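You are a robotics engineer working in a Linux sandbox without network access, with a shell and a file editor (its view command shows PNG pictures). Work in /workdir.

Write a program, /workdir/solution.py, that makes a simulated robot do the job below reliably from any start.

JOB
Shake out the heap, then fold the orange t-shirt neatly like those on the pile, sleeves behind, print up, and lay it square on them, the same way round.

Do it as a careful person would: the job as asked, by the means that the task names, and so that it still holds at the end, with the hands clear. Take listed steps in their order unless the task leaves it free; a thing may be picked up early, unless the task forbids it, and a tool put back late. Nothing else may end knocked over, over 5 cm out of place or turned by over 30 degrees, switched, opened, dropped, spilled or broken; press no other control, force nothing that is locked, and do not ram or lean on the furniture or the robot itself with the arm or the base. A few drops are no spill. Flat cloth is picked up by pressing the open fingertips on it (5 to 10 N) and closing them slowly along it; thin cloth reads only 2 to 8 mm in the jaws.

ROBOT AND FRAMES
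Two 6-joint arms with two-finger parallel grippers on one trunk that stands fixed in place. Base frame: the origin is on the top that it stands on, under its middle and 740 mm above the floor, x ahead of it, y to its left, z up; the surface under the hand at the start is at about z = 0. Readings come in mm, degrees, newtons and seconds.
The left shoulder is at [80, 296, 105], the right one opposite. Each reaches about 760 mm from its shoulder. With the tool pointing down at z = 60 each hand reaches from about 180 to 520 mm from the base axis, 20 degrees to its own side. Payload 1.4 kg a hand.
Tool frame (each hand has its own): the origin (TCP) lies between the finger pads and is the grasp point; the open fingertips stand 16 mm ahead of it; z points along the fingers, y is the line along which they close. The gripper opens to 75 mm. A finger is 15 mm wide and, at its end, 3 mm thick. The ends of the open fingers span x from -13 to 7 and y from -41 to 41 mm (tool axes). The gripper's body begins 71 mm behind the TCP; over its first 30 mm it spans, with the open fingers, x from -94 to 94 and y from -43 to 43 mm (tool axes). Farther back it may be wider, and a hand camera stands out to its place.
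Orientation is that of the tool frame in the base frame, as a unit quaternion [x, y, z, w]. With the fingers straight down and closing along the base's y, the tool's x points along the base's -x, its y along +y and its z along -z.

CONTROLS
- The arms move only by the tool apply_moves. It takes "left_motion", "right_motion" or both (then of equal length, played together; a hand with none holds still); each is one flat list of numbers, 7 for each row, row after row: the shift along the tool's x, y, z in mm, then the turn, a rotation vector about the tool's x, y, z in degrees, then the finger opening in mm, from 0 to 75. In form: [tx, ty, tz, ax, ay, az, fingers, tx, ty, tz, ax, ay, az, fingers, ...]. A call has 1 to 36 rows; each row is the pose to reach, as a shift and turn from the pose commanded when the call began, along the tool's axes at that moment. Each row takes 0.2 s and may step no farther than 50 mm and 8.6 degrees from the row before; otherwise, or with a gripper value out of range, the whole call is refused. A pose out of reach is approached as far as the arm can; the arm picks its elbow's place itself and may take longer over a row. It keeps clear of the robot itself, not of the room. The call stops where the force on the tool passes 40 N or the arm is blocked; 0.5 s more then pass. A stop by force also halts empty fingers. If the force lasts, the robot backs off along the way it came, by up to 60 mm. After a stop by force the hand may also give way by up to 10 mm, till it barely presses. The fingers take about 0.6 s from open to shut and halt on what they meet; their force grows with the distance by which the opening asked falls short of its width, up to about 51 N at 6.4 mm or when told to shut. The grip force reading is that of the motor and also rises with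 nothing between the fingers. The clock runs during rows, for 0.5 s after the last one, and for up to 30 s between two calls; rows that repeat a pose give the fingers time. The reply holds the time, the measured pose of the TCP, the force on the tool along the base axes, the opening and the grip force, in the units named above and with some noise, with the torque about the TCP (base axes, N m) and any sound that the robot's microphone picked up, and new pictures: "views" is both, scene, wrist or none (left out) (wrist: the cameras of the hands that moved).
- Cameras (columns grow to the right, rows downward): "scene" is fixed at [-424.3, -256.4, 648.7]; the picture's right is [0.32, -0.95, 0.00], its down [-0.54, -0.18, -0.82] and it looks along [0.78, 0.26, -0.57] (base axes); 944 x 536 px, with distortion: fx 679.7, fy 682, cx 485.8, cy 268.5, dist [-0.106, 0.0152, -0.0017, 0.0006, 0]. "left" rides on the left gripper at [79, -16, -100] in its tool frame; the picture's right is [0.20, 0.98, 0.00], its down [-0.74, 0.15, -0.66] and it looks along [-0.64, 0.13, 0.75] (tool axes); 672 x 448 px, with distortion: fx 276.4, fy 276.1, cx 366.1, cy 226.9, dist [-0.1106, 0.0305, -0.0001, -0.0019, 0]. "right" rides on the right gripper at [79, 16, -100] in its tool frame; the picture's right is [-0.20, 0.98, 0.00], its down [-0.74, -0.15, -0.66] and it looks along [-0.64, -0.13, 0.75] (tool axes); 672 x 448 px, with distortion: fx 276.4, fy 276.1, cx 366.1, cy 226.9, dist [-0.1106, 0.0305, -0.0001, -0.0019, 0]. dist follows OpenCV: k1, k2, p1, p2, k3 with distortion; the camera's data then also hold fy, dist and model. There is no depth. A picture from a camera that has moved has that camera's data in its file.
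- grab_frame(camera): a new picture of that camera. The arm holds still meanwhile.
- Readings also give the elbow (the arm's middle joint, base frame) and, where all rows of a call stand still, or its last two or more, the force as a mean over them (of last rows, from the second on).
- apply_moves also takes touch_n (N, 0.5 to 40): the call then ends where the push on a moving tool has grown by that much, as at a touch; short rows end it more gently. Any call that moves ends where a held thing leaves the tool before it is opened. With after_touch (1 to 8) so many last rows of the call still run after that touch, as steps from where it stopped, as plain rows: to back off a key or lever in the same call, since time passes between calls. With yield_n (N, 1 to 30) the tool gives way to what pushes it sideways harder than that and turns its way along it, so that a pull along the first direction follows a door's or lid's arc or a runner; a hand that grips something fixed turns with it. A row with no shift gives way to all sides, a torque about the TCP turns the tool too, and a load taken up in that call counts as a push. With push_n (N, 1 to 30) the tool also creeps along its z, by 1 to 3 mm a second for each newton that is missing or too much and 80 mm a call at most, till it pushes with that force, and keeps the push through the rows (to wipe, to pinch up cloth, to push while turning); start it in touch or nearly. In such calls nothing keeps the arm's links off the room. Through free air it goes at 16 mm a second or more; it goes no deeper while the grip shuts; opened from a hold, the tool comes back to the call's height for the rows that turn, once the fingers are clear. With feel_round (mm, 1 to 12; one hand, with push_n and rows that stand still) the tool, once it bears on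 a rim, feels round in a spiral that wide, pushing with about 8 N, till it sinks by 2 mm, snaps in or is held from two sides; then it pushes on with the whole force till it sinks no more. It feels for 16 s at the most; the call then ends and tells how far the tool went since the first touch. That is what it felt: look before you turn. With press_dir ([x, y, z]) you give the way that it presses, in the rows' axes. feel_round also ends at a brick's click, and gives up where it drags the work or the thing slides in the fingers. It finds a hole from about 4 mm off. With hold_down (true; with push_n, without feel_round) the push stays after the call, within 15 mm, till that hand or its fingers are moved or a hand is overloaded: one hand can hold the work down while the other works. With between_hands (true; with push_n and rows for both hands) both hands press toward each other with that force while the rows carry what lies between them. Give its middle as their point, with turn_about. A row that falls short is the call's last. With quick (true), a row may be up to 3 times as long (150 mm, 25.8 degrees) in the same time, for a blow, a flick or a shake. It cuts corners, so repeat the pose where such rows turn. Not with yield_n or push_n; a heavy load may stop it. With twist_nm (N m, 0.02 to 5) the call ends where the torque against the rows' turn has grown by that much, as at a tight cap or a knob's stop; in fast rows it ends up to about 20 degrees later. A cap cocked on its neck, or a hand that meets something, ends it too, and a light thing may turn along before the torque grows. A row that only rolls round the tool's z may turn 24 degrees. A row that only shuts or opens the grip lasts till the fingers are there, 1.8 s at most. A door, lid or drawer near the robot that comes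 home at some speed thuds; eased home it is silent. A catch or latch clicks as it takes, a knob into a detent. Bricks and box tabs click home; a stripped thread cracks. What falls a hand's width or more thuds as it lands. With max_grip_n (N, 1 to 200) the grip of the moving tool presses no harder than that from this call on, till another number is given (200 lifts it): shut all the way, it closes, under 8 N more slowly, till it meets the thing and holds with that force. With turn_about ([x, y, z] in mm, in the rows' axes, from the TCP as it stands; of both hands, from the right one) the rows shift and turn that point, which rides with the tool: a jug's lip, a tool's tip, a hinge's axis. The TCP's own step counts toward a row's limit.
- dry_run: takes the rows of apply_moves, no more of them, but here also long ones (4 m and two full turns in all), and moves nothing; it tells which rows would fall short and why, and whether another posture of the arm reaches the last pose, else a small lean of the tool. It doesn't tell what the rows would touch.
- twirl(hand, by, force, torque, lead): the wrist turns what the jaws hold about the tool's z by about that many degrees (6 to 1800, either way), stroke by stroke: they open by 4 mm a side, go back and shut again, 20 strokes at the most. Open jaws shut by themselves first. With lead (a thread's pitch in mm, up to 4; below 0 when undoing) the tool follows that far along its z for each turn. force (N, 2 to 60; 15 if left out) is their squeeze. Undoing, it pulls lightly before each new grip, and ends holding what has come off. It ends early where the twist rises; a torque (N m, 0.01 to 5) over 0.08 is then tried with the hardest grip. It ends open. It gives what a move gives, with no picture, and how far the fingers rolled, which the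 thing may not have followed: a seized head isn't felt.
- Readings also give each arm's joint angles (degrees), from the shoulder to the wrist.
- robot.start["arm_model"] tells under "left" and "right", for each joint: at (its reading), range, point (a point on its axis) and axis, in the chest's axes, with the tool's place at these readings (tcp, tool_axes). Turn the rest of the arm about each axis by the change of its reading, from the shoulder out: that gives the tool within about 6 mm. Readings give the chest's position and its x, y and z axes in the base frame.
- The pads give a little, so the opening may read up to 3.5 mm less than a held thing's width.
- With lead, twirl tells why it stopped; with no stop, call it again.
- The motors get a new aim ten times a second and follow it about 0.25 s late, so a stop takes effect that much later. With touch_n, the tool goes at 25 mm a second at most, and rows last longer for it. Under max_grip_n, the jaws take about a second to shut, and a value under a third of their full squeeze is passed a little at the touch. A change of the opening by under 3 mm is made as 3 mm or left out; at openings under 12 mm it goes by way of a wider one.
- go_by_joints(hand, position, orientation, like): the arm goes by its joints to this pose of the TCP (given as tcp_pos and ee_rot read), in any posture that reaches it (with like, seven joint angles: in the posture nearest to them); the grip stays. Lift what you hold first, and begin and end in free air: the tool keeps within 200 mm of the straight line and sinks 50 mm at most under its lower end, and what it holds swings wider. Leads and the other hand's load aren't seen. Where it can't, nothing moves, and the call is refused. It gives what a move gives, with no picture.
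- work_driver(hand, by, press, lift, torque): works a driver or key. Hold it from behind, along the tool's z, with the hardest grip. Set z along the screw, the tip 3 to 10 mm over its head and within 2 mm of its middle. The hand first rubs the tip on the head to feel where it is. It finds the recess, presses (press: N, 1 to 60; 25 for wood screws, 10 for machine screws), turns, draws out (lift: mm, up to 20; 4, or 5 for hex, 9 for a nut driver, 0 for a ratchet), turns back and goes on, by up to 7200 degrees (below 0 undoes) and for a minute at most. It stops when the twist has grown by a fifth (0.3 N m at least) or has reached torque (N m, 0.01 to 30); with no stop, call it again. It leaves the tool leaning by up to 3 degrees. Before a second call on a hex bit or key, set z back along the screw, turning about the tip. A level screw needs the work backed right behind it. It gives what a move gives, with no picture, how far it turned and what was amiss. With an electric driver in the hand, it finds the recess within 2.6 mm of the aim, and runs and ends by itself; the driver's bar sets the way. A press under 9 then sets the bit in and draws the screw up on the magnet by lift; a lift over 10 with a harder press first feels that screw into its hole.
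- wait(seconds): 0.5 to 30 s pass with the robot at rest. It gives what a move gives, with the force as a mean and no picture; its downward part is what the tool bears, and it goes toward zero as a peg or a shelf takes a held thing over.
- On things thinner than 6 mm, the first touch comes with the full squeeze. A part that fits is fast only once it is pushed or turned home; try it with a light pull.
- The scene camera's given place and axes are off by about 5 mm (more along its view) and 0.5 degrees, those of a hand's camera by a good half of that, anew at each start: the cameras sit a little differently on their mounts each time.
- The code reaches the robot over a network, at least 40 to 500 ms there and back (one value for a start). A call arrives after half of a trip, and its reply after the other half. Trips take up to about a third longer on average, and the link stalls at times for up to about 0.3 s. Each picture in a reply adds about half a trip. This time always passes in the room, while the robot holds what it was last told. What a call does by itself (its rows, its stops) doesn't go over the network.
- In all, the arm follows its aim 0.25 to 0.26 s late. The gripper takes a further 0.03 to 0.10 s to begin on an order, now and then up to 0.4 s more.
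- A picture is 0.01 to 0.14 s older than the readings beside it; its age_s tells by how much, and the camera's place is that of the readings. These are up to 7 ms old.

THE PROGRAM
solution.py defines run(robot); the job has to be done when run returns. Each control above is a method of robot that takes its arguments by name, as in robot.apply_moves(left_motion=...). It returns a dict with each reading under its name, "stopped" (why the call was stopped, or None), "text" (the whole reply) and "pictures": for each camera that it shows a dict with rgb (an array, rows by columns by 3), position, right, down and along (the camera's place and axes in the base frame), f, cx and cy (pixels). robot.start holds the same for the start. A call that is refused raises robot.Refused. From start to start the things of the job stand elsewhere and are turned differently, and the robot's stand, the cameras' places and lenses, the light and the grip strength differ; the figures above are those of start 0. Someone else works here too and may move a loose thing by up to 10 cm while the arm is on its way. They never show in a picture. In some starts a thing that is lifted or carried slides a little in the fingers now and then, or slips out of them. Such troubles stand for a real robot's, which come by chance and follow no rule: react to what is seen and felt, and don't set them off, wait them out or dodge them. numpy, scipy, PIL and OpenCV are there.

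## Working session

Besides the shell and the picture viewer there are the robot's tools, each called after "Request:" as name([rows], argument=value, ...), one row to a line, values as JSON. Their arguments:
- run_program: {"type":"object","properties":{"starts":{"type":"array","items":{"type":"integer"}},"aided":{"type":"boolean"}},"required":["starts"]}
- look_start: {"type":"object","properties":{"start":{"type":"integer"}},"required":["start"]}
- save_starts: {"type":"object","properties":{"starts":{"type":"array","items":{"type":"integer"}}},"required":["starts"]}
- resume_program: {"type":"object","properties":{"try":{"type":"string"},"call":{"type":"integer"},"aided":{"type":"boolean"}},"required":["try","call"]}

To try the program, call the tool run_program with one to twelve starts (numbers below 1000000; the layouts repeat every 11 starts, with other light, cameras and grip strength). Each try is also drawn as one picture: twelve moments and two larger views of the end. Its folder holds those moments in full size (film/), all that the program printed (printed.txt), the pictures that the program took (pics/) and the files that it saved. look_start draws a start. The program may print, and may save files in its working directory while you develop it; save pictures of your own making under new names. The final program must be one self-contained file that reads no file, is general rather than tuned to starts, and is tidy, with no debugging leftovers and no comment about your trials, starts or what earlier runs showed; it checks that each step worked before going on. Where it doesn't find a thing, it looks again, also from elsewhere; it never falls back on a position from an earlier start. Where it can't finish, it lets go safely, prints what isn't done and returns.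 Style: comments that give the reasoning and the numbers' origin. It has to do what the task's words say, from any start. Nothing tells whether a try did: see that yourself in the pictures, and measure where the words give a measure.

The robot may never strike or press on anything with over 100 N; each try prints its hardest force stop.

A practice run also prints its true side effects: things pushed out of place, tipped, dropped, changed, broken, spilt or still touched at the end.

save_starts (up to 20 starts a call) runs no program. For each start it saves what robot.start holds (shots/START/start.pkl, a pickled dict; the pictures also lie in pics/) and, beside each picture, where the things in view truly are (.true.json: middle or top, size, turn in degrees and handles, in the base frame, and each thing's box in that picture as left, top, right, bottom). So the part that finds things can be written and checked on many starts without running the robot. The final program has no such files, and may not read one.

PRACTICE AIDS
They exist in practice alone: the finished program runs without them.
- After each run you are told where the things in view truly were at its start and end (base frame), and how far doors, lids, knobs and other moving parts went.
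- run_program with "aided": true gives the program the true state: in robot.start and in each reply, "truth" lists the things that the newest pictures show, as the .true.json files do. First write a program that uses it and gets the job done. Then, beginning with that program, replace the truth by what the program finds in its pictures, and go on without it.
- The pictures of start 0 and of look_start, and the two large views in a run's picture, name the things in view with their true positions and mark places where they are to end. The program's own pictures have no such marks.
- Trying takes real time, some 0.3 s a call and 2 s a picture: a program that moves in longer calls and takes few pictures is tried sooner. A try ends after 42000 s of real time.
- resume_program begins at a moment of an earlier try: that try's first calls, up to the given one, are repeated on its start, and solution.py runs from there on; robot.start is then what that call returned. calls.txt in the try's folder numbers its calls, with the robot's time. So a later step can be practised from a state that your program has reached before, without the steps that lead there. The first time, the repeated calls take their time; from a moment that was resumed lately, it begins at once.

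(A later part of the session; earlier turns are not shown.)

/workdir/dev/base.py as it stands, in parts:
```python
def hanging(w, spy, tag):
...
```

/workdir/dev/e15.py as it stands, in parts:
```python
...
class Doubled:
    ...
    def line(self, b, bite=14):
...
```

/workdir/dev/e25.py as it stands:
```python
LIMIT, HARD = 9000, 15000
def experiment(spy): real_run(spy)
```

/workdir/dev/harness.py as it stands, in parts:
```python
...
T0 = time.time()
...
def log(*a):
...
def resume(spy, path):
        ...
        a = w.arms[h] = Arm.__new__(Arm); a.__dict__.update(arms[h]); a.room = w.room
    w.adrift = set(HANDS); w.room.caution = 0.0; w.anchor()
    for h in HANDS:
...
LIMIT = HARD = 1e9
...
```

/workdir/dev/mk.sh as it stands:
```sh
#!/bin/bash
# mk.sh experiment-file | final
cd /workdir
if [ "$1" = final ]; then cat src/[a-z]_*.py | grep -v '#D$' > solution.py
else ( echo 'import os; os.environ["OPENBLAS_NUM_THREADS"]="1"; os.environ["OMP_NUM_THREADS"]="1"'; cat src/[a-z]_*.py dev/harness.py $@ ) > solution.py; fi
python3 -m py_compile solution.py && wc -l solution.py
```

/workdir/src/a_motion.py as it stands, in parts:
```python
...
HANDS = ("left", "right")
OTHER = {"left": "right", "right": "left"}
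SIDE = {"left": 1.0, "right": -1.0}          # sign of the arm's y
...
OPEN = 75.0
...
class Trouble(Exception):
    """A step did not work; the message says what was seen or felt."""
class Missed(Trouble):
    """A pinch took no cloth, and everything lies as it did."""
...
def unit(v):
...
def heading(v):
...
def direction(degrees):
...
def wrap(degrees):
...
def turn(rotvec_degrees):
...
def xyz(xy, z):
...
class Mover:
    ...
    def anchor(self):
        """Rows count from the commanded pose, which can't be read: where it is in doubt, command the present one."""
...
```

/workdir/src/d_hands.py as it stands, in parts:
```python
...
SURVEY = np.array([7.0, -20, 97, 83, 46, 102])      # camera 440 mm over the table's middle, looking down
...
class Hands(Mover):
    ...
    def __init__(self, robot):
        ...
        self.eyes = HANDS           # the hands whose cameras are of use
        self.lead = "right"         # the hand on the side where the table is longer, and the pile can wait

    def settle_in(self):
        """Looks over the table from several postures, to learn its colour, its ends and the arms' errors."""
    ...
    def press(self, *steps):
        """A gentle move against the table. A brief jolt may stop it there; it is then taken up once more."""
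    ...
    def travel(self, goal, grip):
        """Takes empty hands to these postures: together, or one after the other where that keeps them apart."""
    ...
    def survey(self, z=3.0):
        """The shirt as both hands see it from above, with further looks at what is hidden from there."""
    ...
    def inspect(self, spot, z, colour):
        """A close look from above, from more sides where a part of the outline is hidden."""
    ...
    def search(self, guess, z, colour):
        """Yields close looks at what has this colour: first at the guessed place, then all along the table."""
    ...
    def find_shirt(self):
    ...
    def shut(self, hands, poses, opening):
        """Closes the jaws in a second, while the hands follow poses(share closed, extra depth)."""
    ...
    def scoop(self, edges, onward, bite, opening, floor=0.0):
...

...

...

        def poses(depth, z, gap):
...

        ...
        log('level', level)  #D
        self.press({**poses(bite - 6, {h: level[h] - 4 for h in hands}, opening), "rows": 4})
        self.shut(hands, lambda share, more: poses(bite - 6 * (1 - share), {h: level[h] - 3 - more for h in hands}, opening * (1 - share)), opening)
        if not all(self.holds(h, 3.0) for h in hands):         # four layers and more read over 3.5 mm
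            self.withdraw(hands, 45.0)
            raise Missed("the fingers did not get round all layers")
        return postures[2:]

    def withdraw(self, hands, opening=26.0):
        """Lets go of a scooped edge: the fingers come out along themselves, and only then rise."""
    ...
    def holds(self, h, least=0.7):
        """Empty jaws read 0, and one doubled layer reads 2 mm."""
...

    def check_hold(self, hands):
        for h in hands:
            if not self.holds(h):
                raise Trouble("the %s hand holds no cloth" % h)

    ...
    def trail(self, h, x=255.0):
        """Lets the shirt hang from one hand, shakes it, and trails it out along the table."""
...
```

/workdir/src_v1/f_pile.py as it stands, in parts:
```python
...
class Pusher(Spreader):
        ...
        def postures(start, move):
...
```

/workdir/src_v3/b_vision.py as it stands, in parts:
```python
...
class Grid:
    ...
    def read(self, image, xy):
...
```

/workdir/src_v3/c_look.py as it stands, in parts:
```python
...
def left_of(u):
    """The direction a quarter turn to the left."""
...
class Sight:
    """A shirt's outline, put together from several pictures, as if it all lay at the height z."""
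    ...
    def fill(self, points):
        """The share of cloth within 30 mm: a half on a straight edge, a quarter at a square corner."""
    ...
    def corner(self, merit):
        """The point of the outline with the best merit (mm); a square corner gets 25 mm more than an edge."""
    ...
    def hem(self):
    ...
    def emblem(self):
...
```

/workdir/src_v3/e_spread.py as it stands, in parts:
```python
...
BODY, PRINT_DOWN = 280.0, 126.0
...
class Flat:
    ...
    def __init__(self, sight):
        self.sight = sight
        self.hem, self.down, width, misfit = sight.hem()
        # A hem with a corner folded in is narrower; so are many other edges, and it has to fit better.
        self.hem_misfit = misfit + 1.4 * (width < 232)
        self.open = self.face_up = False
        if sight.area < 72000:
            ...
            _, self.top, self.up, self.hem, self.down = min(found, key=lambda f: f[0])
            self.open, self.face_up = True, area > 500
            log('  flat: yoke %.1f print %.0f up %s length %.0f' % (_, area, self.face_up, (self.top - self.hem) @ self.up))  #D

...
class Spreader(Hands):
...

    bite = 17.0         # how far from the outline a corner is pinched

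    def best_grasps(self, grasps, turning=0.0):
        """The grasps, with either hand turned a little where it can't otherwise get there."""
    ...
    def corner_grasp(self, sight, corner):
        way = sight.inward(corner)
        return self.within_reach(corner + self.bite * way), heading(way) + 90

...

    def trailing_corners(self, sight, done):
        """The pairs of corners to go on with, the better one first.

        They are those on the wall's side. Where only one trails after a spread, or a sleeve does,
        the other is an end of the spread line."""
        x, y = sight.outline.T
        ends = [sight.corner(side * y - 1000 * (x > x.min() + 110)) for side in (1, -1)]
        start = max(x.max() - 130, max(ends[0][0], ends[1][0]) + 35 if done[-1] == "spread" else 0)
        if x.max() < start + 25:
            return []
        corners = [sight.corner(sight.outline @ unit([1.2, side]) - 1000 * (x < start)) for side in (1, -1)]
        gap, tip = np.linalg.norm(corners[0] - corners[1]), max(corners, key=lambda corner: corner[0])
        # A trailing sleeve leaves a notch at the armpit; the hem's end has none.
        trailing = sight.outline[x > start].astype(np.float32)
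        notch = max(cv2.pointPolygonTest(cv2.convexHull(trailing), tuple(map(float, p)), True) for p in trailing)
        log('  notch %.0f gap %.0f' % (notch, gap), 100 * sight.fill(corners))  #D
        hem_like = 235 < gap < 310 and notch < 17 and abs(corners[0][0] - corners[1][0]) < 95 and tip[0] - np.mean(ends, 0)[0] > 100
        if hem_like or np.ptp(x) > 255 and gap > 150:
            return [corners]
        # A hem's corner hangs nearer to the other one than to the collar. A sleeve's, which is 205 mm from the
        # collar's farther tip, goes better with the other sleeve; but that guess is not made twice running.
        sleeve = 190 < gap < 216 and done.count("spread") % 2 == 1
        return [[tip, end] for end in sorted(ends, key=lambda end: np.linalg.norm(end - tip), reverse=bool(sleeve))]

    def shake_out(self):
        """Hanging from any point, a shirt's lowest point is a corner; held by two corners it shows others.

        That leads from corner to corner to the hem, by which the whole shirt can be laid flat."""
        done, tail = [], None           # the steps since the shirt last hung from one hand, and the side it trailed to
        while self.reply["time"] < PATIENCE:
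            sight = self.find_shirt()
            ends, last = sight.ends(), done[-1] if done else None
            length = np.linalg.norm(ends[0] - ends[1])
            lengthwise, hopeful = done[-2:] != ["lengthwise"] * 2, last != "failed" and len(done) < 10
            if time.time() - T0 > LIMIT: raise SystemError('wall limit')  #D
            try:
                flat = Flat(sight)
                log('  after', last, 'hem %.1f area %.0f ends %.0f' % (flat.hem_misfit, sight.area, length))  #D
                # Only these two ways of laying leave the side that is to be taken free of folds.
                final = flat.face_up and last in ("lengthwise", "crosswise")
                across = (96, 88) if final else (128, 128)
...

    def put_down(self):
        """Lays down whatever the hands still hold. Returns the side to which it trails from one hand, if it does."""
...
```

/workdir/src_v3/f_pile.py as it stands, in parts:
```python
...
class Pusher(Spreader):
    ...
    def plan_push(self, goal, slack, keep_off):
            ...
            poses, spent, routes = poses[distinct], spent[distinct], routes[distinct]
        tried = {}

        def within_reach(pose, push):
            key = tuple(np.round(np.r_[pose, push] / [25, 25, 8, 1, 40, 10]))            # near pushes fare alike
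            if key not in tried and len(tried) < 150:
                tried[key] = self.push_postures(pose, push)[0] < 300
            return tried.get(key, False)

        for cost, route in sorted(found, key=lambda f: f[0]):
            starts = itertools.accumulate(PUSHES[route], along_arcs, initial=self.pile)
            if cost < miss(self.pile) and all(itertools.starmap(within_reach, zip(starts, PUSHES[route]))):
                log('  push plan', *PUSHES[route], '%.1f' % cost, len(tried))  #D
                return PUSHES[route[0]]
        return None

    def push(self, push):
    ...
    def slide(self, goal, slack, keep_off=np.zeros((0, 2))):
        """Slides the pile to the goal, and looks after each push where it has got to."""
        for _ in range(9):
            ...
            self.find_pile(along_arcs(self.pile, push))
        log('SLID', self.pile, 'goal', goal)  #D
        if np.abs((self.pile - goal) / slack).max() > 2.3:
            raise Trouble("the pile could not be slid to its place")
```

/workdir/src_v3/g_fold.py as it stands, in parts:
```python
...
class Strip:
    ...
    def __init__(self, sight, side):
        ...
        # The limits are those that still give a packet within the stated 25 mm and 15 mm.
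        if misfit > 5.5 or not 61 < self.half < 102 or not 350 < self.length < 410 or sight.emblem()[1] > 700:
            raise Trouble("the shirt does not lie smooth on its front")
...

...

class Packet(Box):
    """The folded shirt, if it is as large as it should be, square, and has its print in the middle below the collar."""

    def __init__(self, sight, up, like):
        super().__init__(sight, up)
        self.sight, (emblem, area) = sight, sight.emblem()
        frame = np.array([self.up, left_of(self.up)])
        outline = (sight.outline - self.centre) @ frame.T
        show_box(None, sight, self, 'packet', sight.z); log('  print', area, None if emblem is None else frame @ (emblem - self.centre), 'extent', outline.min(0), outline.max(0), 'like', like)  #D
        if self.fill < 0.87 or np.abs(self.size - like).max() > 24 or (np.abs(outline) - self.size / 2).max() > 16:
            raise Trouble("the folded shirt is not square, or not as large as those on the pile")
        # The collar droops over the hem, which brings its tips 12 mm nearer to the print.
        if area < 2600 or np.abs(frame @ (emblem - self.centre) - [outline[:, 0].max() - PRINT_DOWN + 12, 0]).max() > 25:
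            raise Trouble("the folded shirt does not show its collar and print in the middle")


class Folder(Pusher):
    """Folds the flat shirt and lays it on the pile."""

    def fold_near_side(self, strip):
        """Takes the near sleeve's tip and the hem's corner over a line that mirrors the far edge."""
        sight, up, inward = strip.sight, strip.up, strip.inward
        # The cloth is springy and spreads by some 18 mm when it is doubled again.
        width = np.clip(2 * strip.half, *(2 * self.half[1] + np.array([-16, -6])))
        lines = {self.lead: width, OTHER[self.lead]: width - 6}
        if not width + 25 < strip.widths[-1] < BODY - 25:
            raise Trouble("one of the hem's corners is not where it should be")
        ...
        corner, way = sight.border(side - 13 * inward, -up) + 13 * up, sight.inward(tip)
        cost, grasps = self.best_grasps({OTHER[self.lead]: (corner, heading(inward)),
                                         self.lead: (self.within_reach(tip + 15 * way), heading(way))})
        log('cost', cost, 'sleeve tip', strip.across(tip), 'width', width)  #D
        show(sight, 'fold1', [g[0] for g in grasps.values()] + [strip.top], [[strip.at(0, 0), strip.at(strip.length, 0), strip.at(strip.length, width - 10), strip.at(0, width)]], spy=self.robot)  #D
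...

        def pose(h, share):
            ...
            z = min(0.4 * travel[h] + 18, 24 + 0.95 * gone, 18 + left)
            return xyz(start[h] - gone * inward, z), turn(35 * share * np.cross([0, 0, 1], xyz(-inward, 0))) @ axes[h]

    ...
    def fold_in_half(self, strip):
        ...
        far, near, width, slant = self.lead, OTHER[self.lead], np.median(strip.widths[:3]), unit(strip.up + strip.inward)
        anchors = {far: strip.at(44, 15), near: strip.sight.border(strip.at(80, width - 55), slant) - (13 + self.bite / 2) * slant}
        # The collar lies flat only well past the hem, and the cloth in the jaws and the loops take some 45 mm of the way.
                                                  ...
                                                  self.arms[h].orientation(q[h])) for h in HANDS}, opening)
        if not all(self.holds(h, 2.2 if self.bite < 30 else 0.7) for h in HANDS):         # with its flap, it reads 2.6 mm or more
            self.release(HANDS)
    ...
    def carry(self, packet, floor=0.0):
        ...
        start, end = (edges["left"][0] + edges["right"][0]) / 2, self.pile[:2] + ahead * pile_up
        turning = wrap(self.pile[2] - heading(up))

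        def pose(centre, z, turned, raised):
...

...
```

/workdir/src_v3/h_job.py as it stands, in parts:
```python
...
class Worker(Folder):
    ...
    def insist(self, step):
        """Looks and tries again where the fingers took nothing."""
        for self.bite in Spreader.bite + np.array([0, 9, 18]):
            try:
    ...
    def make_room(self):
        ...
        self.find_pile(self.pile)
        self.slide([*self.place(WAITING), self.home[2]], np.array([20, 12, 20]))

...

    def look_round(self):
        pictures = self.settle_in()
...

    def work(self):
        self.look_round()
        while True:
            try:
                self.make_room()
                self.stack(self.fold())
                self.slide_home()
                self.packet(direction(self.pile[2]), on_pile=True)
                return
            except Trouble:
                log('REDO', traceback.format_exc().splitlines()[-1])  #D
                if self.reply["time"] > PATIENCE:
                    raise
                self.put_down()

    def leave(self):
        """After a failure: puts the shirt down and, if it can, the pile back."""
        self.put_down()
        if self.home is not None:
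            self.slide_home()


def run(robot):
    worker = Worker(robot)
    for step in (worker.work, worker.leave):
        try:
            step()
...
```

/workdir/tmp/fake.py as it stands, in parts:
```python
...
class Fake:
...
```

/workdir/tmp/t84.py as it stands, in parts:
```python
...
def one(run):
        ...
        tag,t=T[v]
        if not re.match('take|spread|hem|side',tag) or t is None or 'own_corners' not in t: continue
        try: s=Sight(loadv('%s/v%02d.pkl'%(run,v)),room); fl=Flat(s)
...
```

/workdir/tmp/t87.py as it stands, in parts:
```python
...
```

```bash
cd /workdir; python3 - <<'EOF'
import re
def sub(f,a,b):
    s=open('src/'+f).read(); assert s.count(a)==1,(f,a,s.count(a)); open('src/'+f,'w').write(s.replace(a,b))
# 3 push planning
sub('f_pile.py','''        tried = {}

        def within_reach(pose, push):
            key = tuple(np.round(np.r_[pose, push] / [25, 25, 8, 1, 40, 10]))            # near pushes fare alike
            if key not in tried and len(tried) < 150:
                tried[key] = self.push_postures(pose, push)[0] < 300
            return tried.get(key, False)

        for cost, route in sorted(found, key=lambda f: f[0]):
            starts = itertools.accumulate(PUSHES[route], along_arcs, initial=self.pile)
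            if cost < miss(self.pile) and all(itertools.starmap(within_reach, zip(starts, PUSHES[route]))):
                log('  push plan', *PUSHES[route], '%.1f' % cost, len(tried))  #D
                return PUSHES[route[0]]
        return None
''','''        strains, least, best = {}, miss(self.pile), None

        def strain(pose, push):
            """What an awkward posture adds to the effort: as much as a further push where a clearance is 6 mm short."""
            key = tuple(np.round(np.r_[pose, push] / [25, 25, 8, 1, 40, 10]))            # near pushes fare alike
            if key not in strains and len(strains) < 150:
                cost = self.push_postures(pose, push)[0]
                strains[key] = (cost / 220) ** 2 if cost < 900 else np.inf
            return strains.get(key, np.inf)

        for cost, route in sorted(found, key=lambda f: f[0]):
            for pose, push in zip(itertools.accumulate(PUSHES[route], along_arcs, initial=self.pile), PUSHES[route]):
                cost += strain(pose, push) if cost < least else 0
            if cost < least:
                least, best = cost, PUSHES[route[0]]
                log('  push plan', *PUSHES[route], '%.1f' % cost, len(strains))  #D
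        return best
''')
sub('f_pile.py','''        log('SLID', self.pile, 'goal', goal)  #D
        if np.abs((self.pile - goal) / slack).max() > 2.3:
            raise Trouble("the pile could not be slid to its place")
''','''        log('SLID', self.pile, 'goal', goal)  #D
        return np.linalg.norm((self.pile - goal)[:2]), abs(wrap(self.pile[2] - goal[2]))
''')
sub('f_pile.py','''        """Slides the pile to the goal, and looks after each push where it has got to."""''',
'''        """Slides the pile to the goal, and looks after each push where it has got to. Returns the mm and degrees left."""''')
# 4 scoop
sub('d_hands.py','''        self.press({**poses(bite - 6, {h: level[h] - 4 for h in hands}, opening), "rows": 4})
        self.shut(hands, lambda share, more: poses(bite - 6 * (1 - share), {h: level[h] - 3 - more for h in hands}, opening * (1 - share)), opening)
        if not all(self.holds(h, 3.0) for h in hands):         # four layers and more read over 3.5 mm
            self.withdraw(hands, 45.0)
            raise Missed("the fingers did not get round all layers")
        return postures[2:]
''','''        try:
            self.press({**poses(bite - 6, {h: level[h] - 4 + self.misses for h in hands}, opening), "rows": 4})
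            self.shut(hands, lambda share, more: poses(bite - 6 * (1 - share), {h: level[h] - 3 - more for h in hands},
                                                       opening * (1 - share)), opening)
            self.check_hold(hands, 3.0)         # four layers and more read over 3.5 mm
        except Trouble:
            self.anchor()
            self.withdraw(hands, 45.0)
            raise Missed("the fingers did not get round all layers") from None
        return postures[2:]
''')
sub('d_hands.py','''    def check_hold(self, hands):
        for h in hands:
            if not self.holds(h):''','''    def check_hold(self, hands, least=0.7):
        for h in hands:
            if not self.holds(h, least):''')
sub('d_hands.py','''        self.lead = "right"         # the hand on the side where the table is longer, and the pile can wait
''','''        self.lead = "right"         # the hand on the side where the table is longer, and the pile can wait
        self.misses = 0             # how often the fingers have just taken nothing; each try then differs a little
''')
# bite -> misses
sub('e_spread.py','''    bite = 17.0         # how far from the outline a corner is pinched

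''','')
sub('e_spread.py','''corner + self.bite * way)''','''corner + (17 + 9 * self.misses) * way)''')
sub('g_fold.py','''(13 + self.bite / 2) * slant''','''(21.5 + 4.5 * self.misses) * slant''')
sub('g_fold.py','''2.2 if self.bite < 30 else 0.7''','''2.2 if self.misses < 2 else 0.7''')
sub('h_job.py','''        for self.bite in Spreader.bite + np.array([0, 9, 18]):''','''        for self.misses in range(3):''')
sub('../dev/harness.py','''w.adrift = set(HANDS);''','''w.misses = 0; w.adrift = set(HANDS);''')
# 5 spreading
s=open('src/e_spread.py').read()
a=s.index('    def trailing_corners'); b=s.index('    def put_down')
s=s[:a]+'''    def trailing_corners(self, sight, done):
        """The pairs of corners on the wall's side, the better one first.

        Where only one trails after a spread, or a sleeve does, the other is an end of the spread line."""
        x, y = sight.outline.T
        ends = [sight.corner(side * y - 1000 * (x > x.min() + 110)) for side in (1, -1)]
        start = max(x.max() - 130, max(ends[0][0], ends[1][0]) + 35 if done[-1] == "spread" else 0)
        if x.max() < start + 25:
            return []
        corners = [sight.corner(sight.outline @ unit([1.2, side]) - 1000 * (x < start)) for side in (1, -1)]
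        gap, tip = np.linalg.norm(corners[0] - corners[1]), max(corners, key=lambda corner: corner[0])
        # A trailing sleeve leaves a notch at the armpit; the hem's end has none.
        trailing = sight.outline[x > start].astype(np.float32)
        notch = max(cv2.pointPolygonTest(cv2.convexHull(trailing), tuple(map(float, p)), True) for p in trailing)
        log('  notch %.0f gap %.0f' % (notch, gap), 100 * sight.fill(corners))  #D
        hem_like = 235 < gap < 310 and notch < 17 and abs(corners[0][0] - corners[1][0]) < 95 and tip[0] - np.mean(ends, 0)[0] > 100
        if hem_like or np.ptp(x) > 255 and gap > 150:
            return [corners]
        # A hem's corner hangs nearer to the other one than to the collar. A sleeve's, which is 205 mm from the
        # collar's farther tip, goes better with the other sleeve; but that guess is not made twice running.
        sleeve = 190 < gap < 216 and done.count("spread") % 2 == 1
        return [[tip, end] for end in sorted(ends, key=lambda end: np.linalg.norm(end - tip), reverse=bool(sleeve))]

    def next_corners(self, flat, done):
        """The pairs of corners by which to go on: those that hung lowest, for the same line again would undo no twist."""
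        sight = flat.sight
        if done[-1] == "trail":
            # Hem and sleeve lie 430 mm apart; a shirt that hung by its middle trails less far.
            ends = sight.ends()
            return [ends] * int(np.linalg.norm(ends[0] - ends[1]) > (385 if len(done) == 1 else 340))
        if done.count("spread") >= 6:
            return []
        if done[-1] == "spread" or flat.open:
            return self.trailing_corners(sight, done)
        x = sight.outline[:, 0]
        corners = [sight.corner(sight.outline @ unit([-0.6, side]) - 1000 * (x > x.min() + 150)) for side in (1, -1)]
        return [corners] * int(np.linalg.norm(corners[0] - corners[1]) > 150)

    def hem_is_next(self, flat, done):
        """Whether a hem shows by which the shirt is worth hanging. The line that was just held is straight in any case."""
        if flat.hem_misfit > (4.6 if done and done[-1] != "trail" else 3.6) or flat.sight.area < 50000:
            return False
        near = abs(heading(flat.down)) > 110
        if done[-1:] == ["lengthwise"]:
            nearly_flat = flat.sight.area > 74000 and flat.hem_misfit < 4.2
            return done[-2:-1] != ["lengthwise"] and flat.hem_width > 250 and (near or nearly_flat)
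        return not (near and done[-1:] == ["spread"])

    def shake_out(self):
        """Hanging from any point, a shirt's lowest point is a corner; held by two corners it shows others.

        That leads from corner to corner to the hem, by which the whole shirt can be laid flat."""
        done, tail = [], None           # the steps since the shirt last hung from one hand, and the side it trailed to
        self.misses = 0
        while self.reply["time"] < PATIENCE:
            sight = self.find_shirt()
            last = done[-1] if done else None
            hopeful = last != "failed" and len(done) < 10
            if time.time() - T0 > LIMIT: raise SystemError('wall limit')  #D
            try:
                flat = Flat(sight)
                log('  after', last, 'hem %.1f area %.0f' % (flat.hem_misfit, sight.area))  #D
                # Only these two ways of laying leave the side that is to be taken free of folds.
                final = flat.whole_print and last in ("lengthwise", "crosswise")
                across = (92, 88) if final else (128, 128)
                ready = flat.open and self.side_grasps(flat, *across)[0] < 600
                if ready and final:
                    return flat
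                pairs = self.next_corners(flat, done) if done and hopeful else []
                if ready and last != "failed" and done.count("crosswise") < 4:
                    self.lay_crosswise(flat, *across)
                    done.append("crosswise")
                elif hopeful and self.hem_is_next(flat, done):
                    self.lay_lengthwise(self.hang_by_hem(flat))
                    done.append("lengthwise")
                elif pairs:
                    done.append(self.spread_by(sight, pairs, last in ("trail", "spread")))
                else:
                    merit = SIDE[tail] * sight.outline[:, 1] if last == "trail" else np.linalg.norm(sight.outline - sight.centre, axis=1)
                    h = self.take(sight, sight.corner(merit))
                    self.trail(h)
                    done, tail = done + ["trail"] if last == "trail" else ["trail"], OTHER[h]
                self.misses = 0
            except Missed:
                log('MISSED')  #D
                self.misses += 1
                if self.misses > 2:
                    done, self.misses = ["failed"], 0
            except Trouble:
                log('TROUBLE', traceback.format_exc().splitlines()[-1])  #D
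                tail = self.put_down()
                done = ["trail"] if tail else ["failed"]
        raise Trouble("the shirt could not be laid flat")

'''+s[b:]
open('src/e_spread.py','w').write(s)
sub('e_spread.py','''        self.hem, self.down, width, misfit = sight.hem()''','''        self.hem, self.down, self.hem_width, misfit = sight.hem()''')
sub('e_spread.py','''misfit + 1.4 * (width < 232)
        self.open = self.face_up = False''','''misfit + 1.4 * (self.hem_width < 232)
        self.open = self.face_up = self.whole_print = False''')
sub('e_spread.py','''            self.open, self.face_up = True, area > 500
''','''            self.open, self.face_up, self.whole_print = True, area > 500, area > 2900
''')
sub('g_fold.py','not 350 < self.length < 410','not 366 < self.length < 410')
EOF
cd runs; grep -h "^strip" 035_*/log.txt 031_*/log.txt | cut -c1-120
```

```text
strip half 92 length 375 misfit 2.1 head -92 out 2 print 0 [217. 253. 285. 229. 234. 226.] [ 398.9 -199. ]
strip half 94 length 372 misfit 2.2 head -91 out 2 print 0 [166. 160. 159. 162. 164. 163.] [ 398. -195.]
strip half 79 length 363 misfit 3.3 head -89 out 2 print 0 [191. 231. 260. 229. 243. 219.] [ 405.7 -182.7]
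strip half 79 length 361 misfit 3.2 head -89 out 4 print 0 [154. 157. 158. 161. 162. 161.] [ 410.5 -181.5]
strip half 77 length 381 misfit 2.0 head -92 out 2 print 0 [223. 261. 276. 215. 222. 215.] [ 390.7 -188.6]
strip half 82 length 378 misfit 2.0 head -91 out 2 print 0 [150. 155. 156. 157. 158. 152.] [ 392.6 -187.2]
strip half 90 length 390 misfit 2.2 head -91 out 1 print 0 [223. 266. 290. 225. 222. 219.] [ 389.1 -195.1]
strip half 92 length 387 misfit 2.5 head -90 out 1 print 0 [150. 154. 155. 157. 157. 155.] [ 385.4 -188.1]
strip half 98 length 378 misfit 2.3 head -91 out 3 print 0 [252. 261. 259. 239. 275. 235.] [ 390.3 -194.1]
strip half 90 length 387 misfit 2.5 head -90 out 1 print 0 [225. 277. 285. 229. 237. 233.] [ 396.9 -192.9]
strip half 93 length 381 misfit 2.7 head -89 out 3 print 0 [169. 166. 166. 167. 170. 169.] [ 399.1 -187. ]
strip half 84 length 389 misfit 2.0 head -91 out 0 print 0 [219. 270. 287. 223. 226. 224.] [ 392.6 -195.1]
strip half 86 length 382 misfit 2.1 head -90 out 1 print 0 [164. 162. 158. 157. 153. 153.] [ 389.7 -187.3]
strip half 85 length 371 misfit 3.4 head -87 out 3 print 0 [193. 238. 283. 215. 225. 229.] [ 423.8 -183.4]
strip half 84 length 371 misfit 3.6 head -86 out 4 print 0 [157. 164. 168. 168. 180. 172.] [ 424.6 -181.2]
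strip half 80 length 359 misfit 4.8 head -86 out 6 print 0 [159. 171. 176. 183. 188. 177.] [ 426.2 -172.8]
strip half 92 length 389 misfit 3.1 head -90 out 1 print 0 [232. 266. 289. 228. 230. 231.] [ 399.3 -206.8]
strip half 84 length 385 misfit 2.7 head -91 out 2 print 0 [159. 160. 158. 161. 163. 162.] [ 394.4 -203.6]
strip half 88 length 378 misfit 2.3 head -88 out 3 print 0 [231. 272. 267. 231. 248. 265.] [ 398.8 -196.2]
strip half 97 length 381 misfit 1.7 head -89 out 1 print 0 [236. 292. 304. 232. 232. 219.] [ 405.5 -188.3]
strip half 97 length 374 misfit 1.8 head -89 out 3 print 0 [164. 163. 161. 161. 162. 166.] [ 400.8 -183.3]
strip half 106 length 368 misfit 1.4 head -89 out 3 print 0 [235. 261. 261. 232. 218. 195.] [ 397.9 -178.1]
strip half 87 length 388 misfit 2.2 head -91 out 2 print 0 [216. 258. 279. 228. 225. 226.] [ 398.  -208.9]
strip half 90 length 388 misfit 2.0 head -91 out 2 print 0 [173. 173. 168. 170. 169. 164.] [ 397.8 -205.7]
strip half 197 length 338 misfit 2.2 head -93 out 2 print 0 [264. 256. 258. 249. 265. 277.] [ 388.3 -192.8]
strip half 95 length 374 misfit 2.2 head -89 out 6 print 0 [229. 243. 241. 225. 219. 211.] [ 404.6 -177. ]
strip half 104 length 385 misfit 2.7 head -89 out 12 print 0 [215. 252. 252. 219. 242. 264.] [ 393.5 -204.8]
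strip half 85 length 386 misfit 1.8 head -90 out 1 print 0 [232. 254. 258. 222. 224. 224.] [ 397.1 -193.2]
strip half 86 length 381 misfit 1.8 head -89 out 2 print 0 [177. 184. 180. 161. 158. 155.] [ 393.  -183.7]
strip half 85 length 377 misfit 2.3 head -91 out 4 print 0 [222. 232. 241. 226. 226. 225.] [ 401.  -190.9]
strip half 82 length 373 misfit 2.2 head -90 out 4 print 0 [181. 189. 190. 166. 167. 165.] [ 396.2 -190.9]
strip half 91 length 374 misfit 2.0 head -90 out 2 print 0 [238. 266. 264. 217. 208. 200.] [ 395.3 -173.5]
strip half 86 length 379 misfit 2.6 head -90 out 2 print 0 [158. 160. 163. 167. 170. 168.] [ 391.1 -173. ]
strip half 88 length 388 misfit 2.0 head -89 out 2 print 0 [233. 237. 237. 222. 221. 221.] [ 403.4 -194.9]
strip half 105 length 348 misfit 2.3 head -93 out 3 print 0 [242. 253. 259. 226. 217. 205.] [ 386.2 -203.4]
```

```bash
cd /workdir; python3 - <<'EOF'
def sub(f,a,b):
    s=open('src/'+f).read(); assert s.count(a)==1,(f,a,s.count(a)); open('src/'+f,'w').write(s.replace(a,b))
sub('g_fold.py','not 366 < self.length < 410','not 350 < self.length < 410')
sub('g_fold.py','''        lines = {self.lead: width, OTHER[self.lead]: width - 6}
''','''        lines = {self.lead: width + 4, OTHER[self.lead]: width - 6}
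        if strip.length < 366:          # stretched out, the shirt measures 390 mm
            raise Trouble("a pleat is left across the shirt")
''')
sub('g_fold.py','''        cost, grasps = self.best_grasps({OTHER[self.lead]: (corner, heading(inward)),
                                         self.lead: (self.within_reach(tip + 15 * way), heading(way))})
        log('cost', cost, 'sleeve tip\'''','''        _, grasps = self.best_grasps({OTHER[self.lead]: (corner, heading(inward)),
                                      self.lead: (self.within_reach(tip + 15 * way), heading(way))})
        log('cost', _, 'sleeve tip\'''')
sub('g_fold.py','''            return xyz(start[h] - gone * inward, z), turn(''','''            spot = start[h] - gone * inward + 12 * share * up * (h == self.lead)         # or the shoulder sags toward the hem
            return xyz(spot, z), turn(''')
sub('g_fold.py','''class Packet(Box):
    """The folded shirt, if it is as large as it should be, square, and has its print in the middle below the collar."""

    def __init__(self, sight, up, like):
        super().__init__(sight, up)
        self.sight, (emblem, area) = sight, sight.emblem()
''','''class Packet(Box):
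    """The folded shirt, and what is wrong with it: it is to be square, of the size `like`, with its print below the collar."""

    def __init__(self, sight, up, like):
        super().__init__(sight, up)
        self.sight, (emblem, area) = sight, sight.emblem()
        self.fault, self.excess = None, self.size - like
''')
sub('g_fold.py','''        if self.fill < 0.87 or np.abs(self.size - like).max() > 24 or (np.abs(outline) - self.size / 2).max() > 16:
            raise Trouble("the folded shirt is not square, or not as large as those on the pile")
        # The collar droops over the hem, which brings its tips 12 mm nearer to the print.
        if area < 2600 or np.abs(frame @ (emblem - self.centre) - [outline[:, 0].max() - PRINT_DOWN + 12, 0]).max() > 25:
            raise Trouble("the folded shirt does not show its collar and print in the middle")
''','''        # The collar droops over the hem, which brings its tips 12 mm nearer to the print.
        print_at = [outline[:, 0].max() - PRINT_DOWN + 12, 0]
        if self.fill < 0.87 or np.abs(self.excess).max() > 24 or (np.abs(outline) - self.size / 2).max() > 16:
            self.fault = "the folded shirt is not square, or not as large as those on the pile"
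        elif area < 2600 or np.abs(frame @ (emblem - self.centre) - print_at).max() > 25:
            self.fault = "the folded shirt does not show its collar and print in the middle"

    def checked(self):
        if self.fault:
            raise Trouble(self.fault)
        return self
''')
sub('g_fold.py','''        turning = wrap(self.pile[2] - heading(up))
''','''        # The packet's end lags behind the turn, and the side that was folded last gives more: it lands 5 degrees askew.
        turning = wrap(self.pile[2] + 5 * SIDE[self.lead] - heading(up))
''')
s=open('src/h_job.py').read()
a=s.index("        self.slide([*self.place(WAITING)"); b=s.index('    def look_round')
s=s[:a]+'''        if self.slide([*self.place(WAITING), self.home[2]], np.array([20, 12, 20]))[0] > 70:
            raise Trouble("the pile could not be slid out of the way")

    def packet(self, up, on_pile=False):
        sight = self.inspect(self.pile[:2], LOAD_OUTLINE, redness) if on_pile else self.survey(20)
        return Packet(sight, up, 2 * self.half + [0, 6])          # the pile's rounded sides make it look 6 mm narrower

    def fold(self):
        """Folds the shirt, and leaves it turned so that both hands can take it by its sides. Returns the packet."""
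        side = SIDE[self.lead]
        # Each pinch gathers some cloth: the fold comes up to 10 mm inside the place where the fingers took it.
        self.insist(lambda: self.lay_crosswise(self.shake_out(), self.half[1] + 6, self.half[1] + 2))
        self.insist(lambda: self.fold_near_side(Strip(self.survey(8), side)))
        self.insist(lambda: self.fold_in_half(Strip(self.survey(10), side)))
        self.insist(lambda: self.swing_round(self.packet(direction(-90 * side)).checked(), self.place(READY)))
        return self.packet(direction(-45 * side)).checked()

    def stack(self, packet):
        """Fetches the pile and lays the packet on it, and again unless it lies there with 5 mm to spare on every limit."""
        self.check_pile()
        self.slide([*self.place(STACKING), 0], np.array([12, 22, 9]), packet.corners())
        self.insist(lambda: self.carry(self.packet(packet.up).checked()))
        up = direction(self.pile[2])
        for again in (True, True, False):
            packet = self.packet(up, on_pile=True)
            extent = np.percentile((packet.sight.outline - self.pile[:2]) @ np.array([up, left_of(up)]).T, [1, 99], axis=0)
            self.load = np.r_[packet.centre - self.pile[:2], wrap(heading(packet.up) - self.pile[2])]
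            log('STACK load', self.load, 'edges', (np.abs(extent) - self.half - [0, 3]).ravel(), packet.fault, packet.excess)  #D
            square = np.abs(np.abs(extent) - self.half - [0, 3]).max() < 20 and abs(self.load[2]) < 14
            if square and not packet.fault and np.abs(packet.excess).max() < 20:
                return
            if not again or packet.fill < 0.8:
                raise Trouble(packet.fault or "the folded shirt does not lie square on the pile")
            self.insist(lambda: self.carry(packet, PILE_TOP))

    def slide_home(self):
        """Returns whether the pile is back, within the stated 50 mm and 30 degrees less the cameras' error."""
        shift, turned = self.slide(self.home, np.array([14, 14, 8]))
        return shift < 38 and turned < 22

'''+s[b:]
a=s.index("    def work(self)"); b=s.index('def run(robot)')
s=s[:a]+'''    def work(self):
        self.look_round()
        while True:
            try:
                self.make_room()
                self.stack(self.fold())
                back = self.slide_home()
                self.packet(direction(self.pile[2]), on_pile=True).checked()
                break
            except Trouble as trouble:
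                log('REDO', traceback.format_exc().splitlines()[-1])  #D
                if self.reply["time"] > PATIENCE - 200:         # too late to get the shirt flat again
                    raise
                print("Starting afresh:", trouble)
                self.put_down()
        if not back:
            raise Trouble("the pile is not quite back in its place")

    def leave(self):
        """After a failure: puts the shirt down and, if it can, the pile back."""
        self.put_down()
        if self.home is not None and not self.slide_home():
            raise Trouble("the pile could not be slid back")


'''+s[b:]
open('src/h_job.py','w').write(s)
EOF
dev/mk.sh dev/e25.py; cd tmp; python3 t87.py 2>&1 | cut -c1-200 | tail -30; python3 t80.py 035_start67 035_start65 035_start70 2>&1 | grep -v "crowd" | cut -c1-160 | tail -150
```

```text
1958 solution.py
[[-146.  171.]
 [ -86.  116.]
 [  25.  173.]
 [ -86.   86.]
 [  22.  158.]
 [-116.  116.]]
[0.3]
[ 278.6 -520.9   -1.7] [ 90. 325.   0.] 307 right
      push plan [ 90. 325.   0.] 5.0 1
[ 278.6 -520.9   -1.7] [ 90. 295.   0.] 307 right
[ 278.6 -520.9   -1.7] [ 90.  325.   11.3] 307 right
[ 278.6 -520.9   -1.7] [ 90. 250.   0.] 307 right
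[ 278.6 -520.9   -1.7] [90.  85.   7.1] 307 right
[ 278.6 -520.9   -1.7] [90.  40.  -3.3] 307 right
[ 278.6 -520.9   -1.7] [90.  40.   6.6] 307 right
[ 278.6 -520.9   -1.7] [ 90. 100.   0.] 307 right
[ 278.6 -520.9   -1.7] [ 90. 205.   0.] 307 right
[ 278.6 -520.9   -1.7] [ 90. 115.   0.] 307 right
[ 278.6 -520.9   -1.7] [ 90. 160.   0.] 307 right
[ 278.6 -520.9   -1.7] [ 90. 355.   0.] 307 right
[ 278.6 -520.9   -1.7] [ 90. 385.   0.] 307 right
[ 90. 325.   0.] 12.178048849105835
start67/v02_take.jpg
      after None hem 4.9 area 24284
    level {'left': np.float64(-3.999920129163792)}
start67/v06_take.jpg
Traceback (most recent call last):
  File "/workdir/tmp/t80.py", line 18, in <module>
    try: print('RETURN', w.shake_out())
                         ~~~~~~~~~~~^^
  File "<string>", line 1326, in shake_out
  File "/workdir/tmp/t80.py", line 15, in nxt
    return Sight(loadv(re.sub(r'_[a-z0-9]+\.jpg','.pkl',x)),w.room)
  File "<string>", line 593, in __init__
Trouble: the orange shirt is not to be seen on the table
```

```bash
cd /workdir; python3 - <<'EOF'
def sub(f,a,b):
    s=open('src/'+f).read(); assert s.count(a)==1,(f,a,s.count(a)); open('src/'+f,'w').write(s.replace(a,b))
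sub('h_job.py','self.insist(lambda: self.carry(packet, PILE_TOP))','self.insist(lambda: self.carry(self.packet(up, on_pile=True), PILE_TOP))')
EOF
dev/mk.sh dev/e25.py; cd tmp; cat > t80.py <<'EOF'
from t81 import *
class Stop(Exception): pass
for run in sys.argv[1:]:
    w,f=worker(run,0); ns['log']=lambda *a: None if re.match(r'#|level|span|  notch|cost',str(a[0])) else print('   ',*a,flush=True)
    ns['show']=lambda s,tag,marks=(),*a,**k: print('     ->',tag,np.round(marks).tolist())
    files=sorted(glob.glob('/workdir/runs/%s/v*_*.jpg'%run))
    files=[x for x in files if re.search('take|spread|hem|side',x)]
    it=iter(files)
    def nxt():
        try: x=next(it)
        except StopIteration: raise Stop
        print(x[-22:]); w.travel(dict.fromkeys(HANDS,SURVEY),OPEN)
        return Sight(loadv(re.sub(r'_[a-z0-9]+\.jpg','.pkl',x)),w.room)
    w.find_shirt=nxt; f.t=0; w.reply['time']=0
    while True:
        try: print('RETURN', w.shake_out())
        except Stop: break
EOF
python3 t80.py 035_start67 035_start65 035_start70 2>&1 | grep -v "row . of 15 " | cut -c1-160 | paste -sd' ' | sed 's/5_start/\n/g' | tr -s ' ' | cut -c1-330
```

```text
1958 solution.py

67/v02_take.jpg crowd left row 0 of 14 8 idx 9 [299. 236. 109.] crowd right row 0 of 14 12 idx 9 [ 299. -237. 113.] crowd right row 1 of 14 8 idx 9 [ 297. -230. 118.] after None hem 4.9 area 24284 -> take [[171.0, 111.0]] 
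67/v06_take.jpg Traceback (most recent call last): File "/workdir/tmp/t80.py", line 16, in <module> try: print('RETURN', w.shake_out()) ~~~~~~~~~~~^^ File "<string>", line 1326, in shake_out File "/workdir/tmp/t80.py", line 13, in nxt return Sight(loadv(re.sub(r'_[a-z0-9]+\.jpg','.pkl',x)),w.room) File "<string>", line 593, in _
```

```bash
cd /workdir; grep -v "truth" runs/035_start67/log.txt | grep -vE "^#.*(apply|wait|go_by)" | sed -n 1,50p | cut -c1-200; python3 tmp/mont.py tmp/m.jpg 4 480 runs/035_start67/v0[1-9]_*.jpg runs/035_start67/v1[0-2]_*.jpg
```

```text
calib 448.0 760.0 -436.0 {'left': np.float64(0.06270512205622486), 'right': np.float64(0.01553579667728823)} ['left', 'right']
pile [ 225.7 -127.6] 0 [182.6 166.3] 0.95 [('orange', [191.0, 209.0], 0), ('blue', [228.0, -123.0], -2.0), ('grey', [233.0, -130.0], -4.0)]
  view 1 pile call 18 area 28860 unseen 0
  view 2 take call 35 area 24284 unseen 0
level {'left': np.float64(1.6832964785857438)}
pile [ 225.7 -128.6] 0 [182.6 166.3] 0.95 [('orange', [199.0, 598.0], 0), ('blue', [228.0, -123.0], -2.0), ('grey', [233.0, -130.0], -4.0)]
  view 3 pile call 47 area 28808 unseen 16
  push plan [ 90.  355.  -11.3] [ 90.  175.   11.3] 4.8 2
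  expect [267.7 224.1 -11.3]
level 4.412530711754654
pile [261.1 218.2] -8 [179.9 165. ] 0.94 [('orange', [199.0, 598.0], 0), ('blue', [265.0, 221.0], -8.0), ('grey', [269.0, 215.0], -9.0)]
  view 4 pile call 58 area 28048 unseen 2
  push plan [ 90. 190.   0.] 2.3 1
  expect [295.5 405.2  -8.3]
level 1.851706414188353
pile [286.3 409.5] -4 [180.6 164.7] 0.95 [('orange', [199.0, 598.0], 0), ('blue', [291.0, 410.0], -5.0), ('grey', [295.0, 405.0], -7.0)]
  view 5 pile call 69 area 28132 unseen 7
SLID [293.2 409.   -4.3] goal [295. 400.   0.]
  after None hem 7.7 area 21248 ends 214
  view 6 take call 79 area 21248 unseen 0
level {'left': np.float64(4.109493991072)}
  after trail hem 5.8 area 36476 ends 343
  view 7 take call 90 area 36476 unseen 0
level {'right': np.float64(5.736950807552313)}
  after trail hem 6.6 area 22912 ends 308
  view 8 take call 101 area 22912 unseen 0
level {'left': np.float64(6.163674756304381)}
  after trail hem 5.8 area 30968 ends 323
  view 9 take call 112 area 30968 unseen 0
level {'right': np.float64(3.036308561623997)}
  after trail hem 6.0 area 43912 ends 420
  view 10 spread call 123 area 43912 unseen 0
level {'left': np.float64(2.0733991044038724), 'right': np.float64(-0.6031620710989163)}
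span 423.27437083365027
  after spread hem 7.0 area 34404 ends 451
  notch 14 gap 229 [31.7 29.8]
  view 11 spread call 135 area 34404 unseen 0
level {'left': np.float64(6.4141667310547845), 'right': np.float64(8.333438391160875)}
span 221.49159064009746
TROUBLE <run_path>.Trouble: a move was cut short: stopped in row 10 (right hand): the arm was blocked (forearm on the robot's body); the commanded pose is now the measured one
  after failed hem 5.3 area 35968 ends 270
  view 12 take call 153 area 35968 unseen 0
level {'left': np.float64(5.373577230686932)}
  after trail hem 5.5 area 36432 ends 388
  view 13 spread call 164 area 36432 unseen 0
level {'left': np.float64(-0.7557697399409502), 'right': np.float64(1.445922805436627)}
span 409.45051935648917
  after spread hem 3.1 area 36352 ends 358
  notch 5 gap 153 [47.6 28.4]
  view 14 spread call 178 area 36352 unseen 0
```

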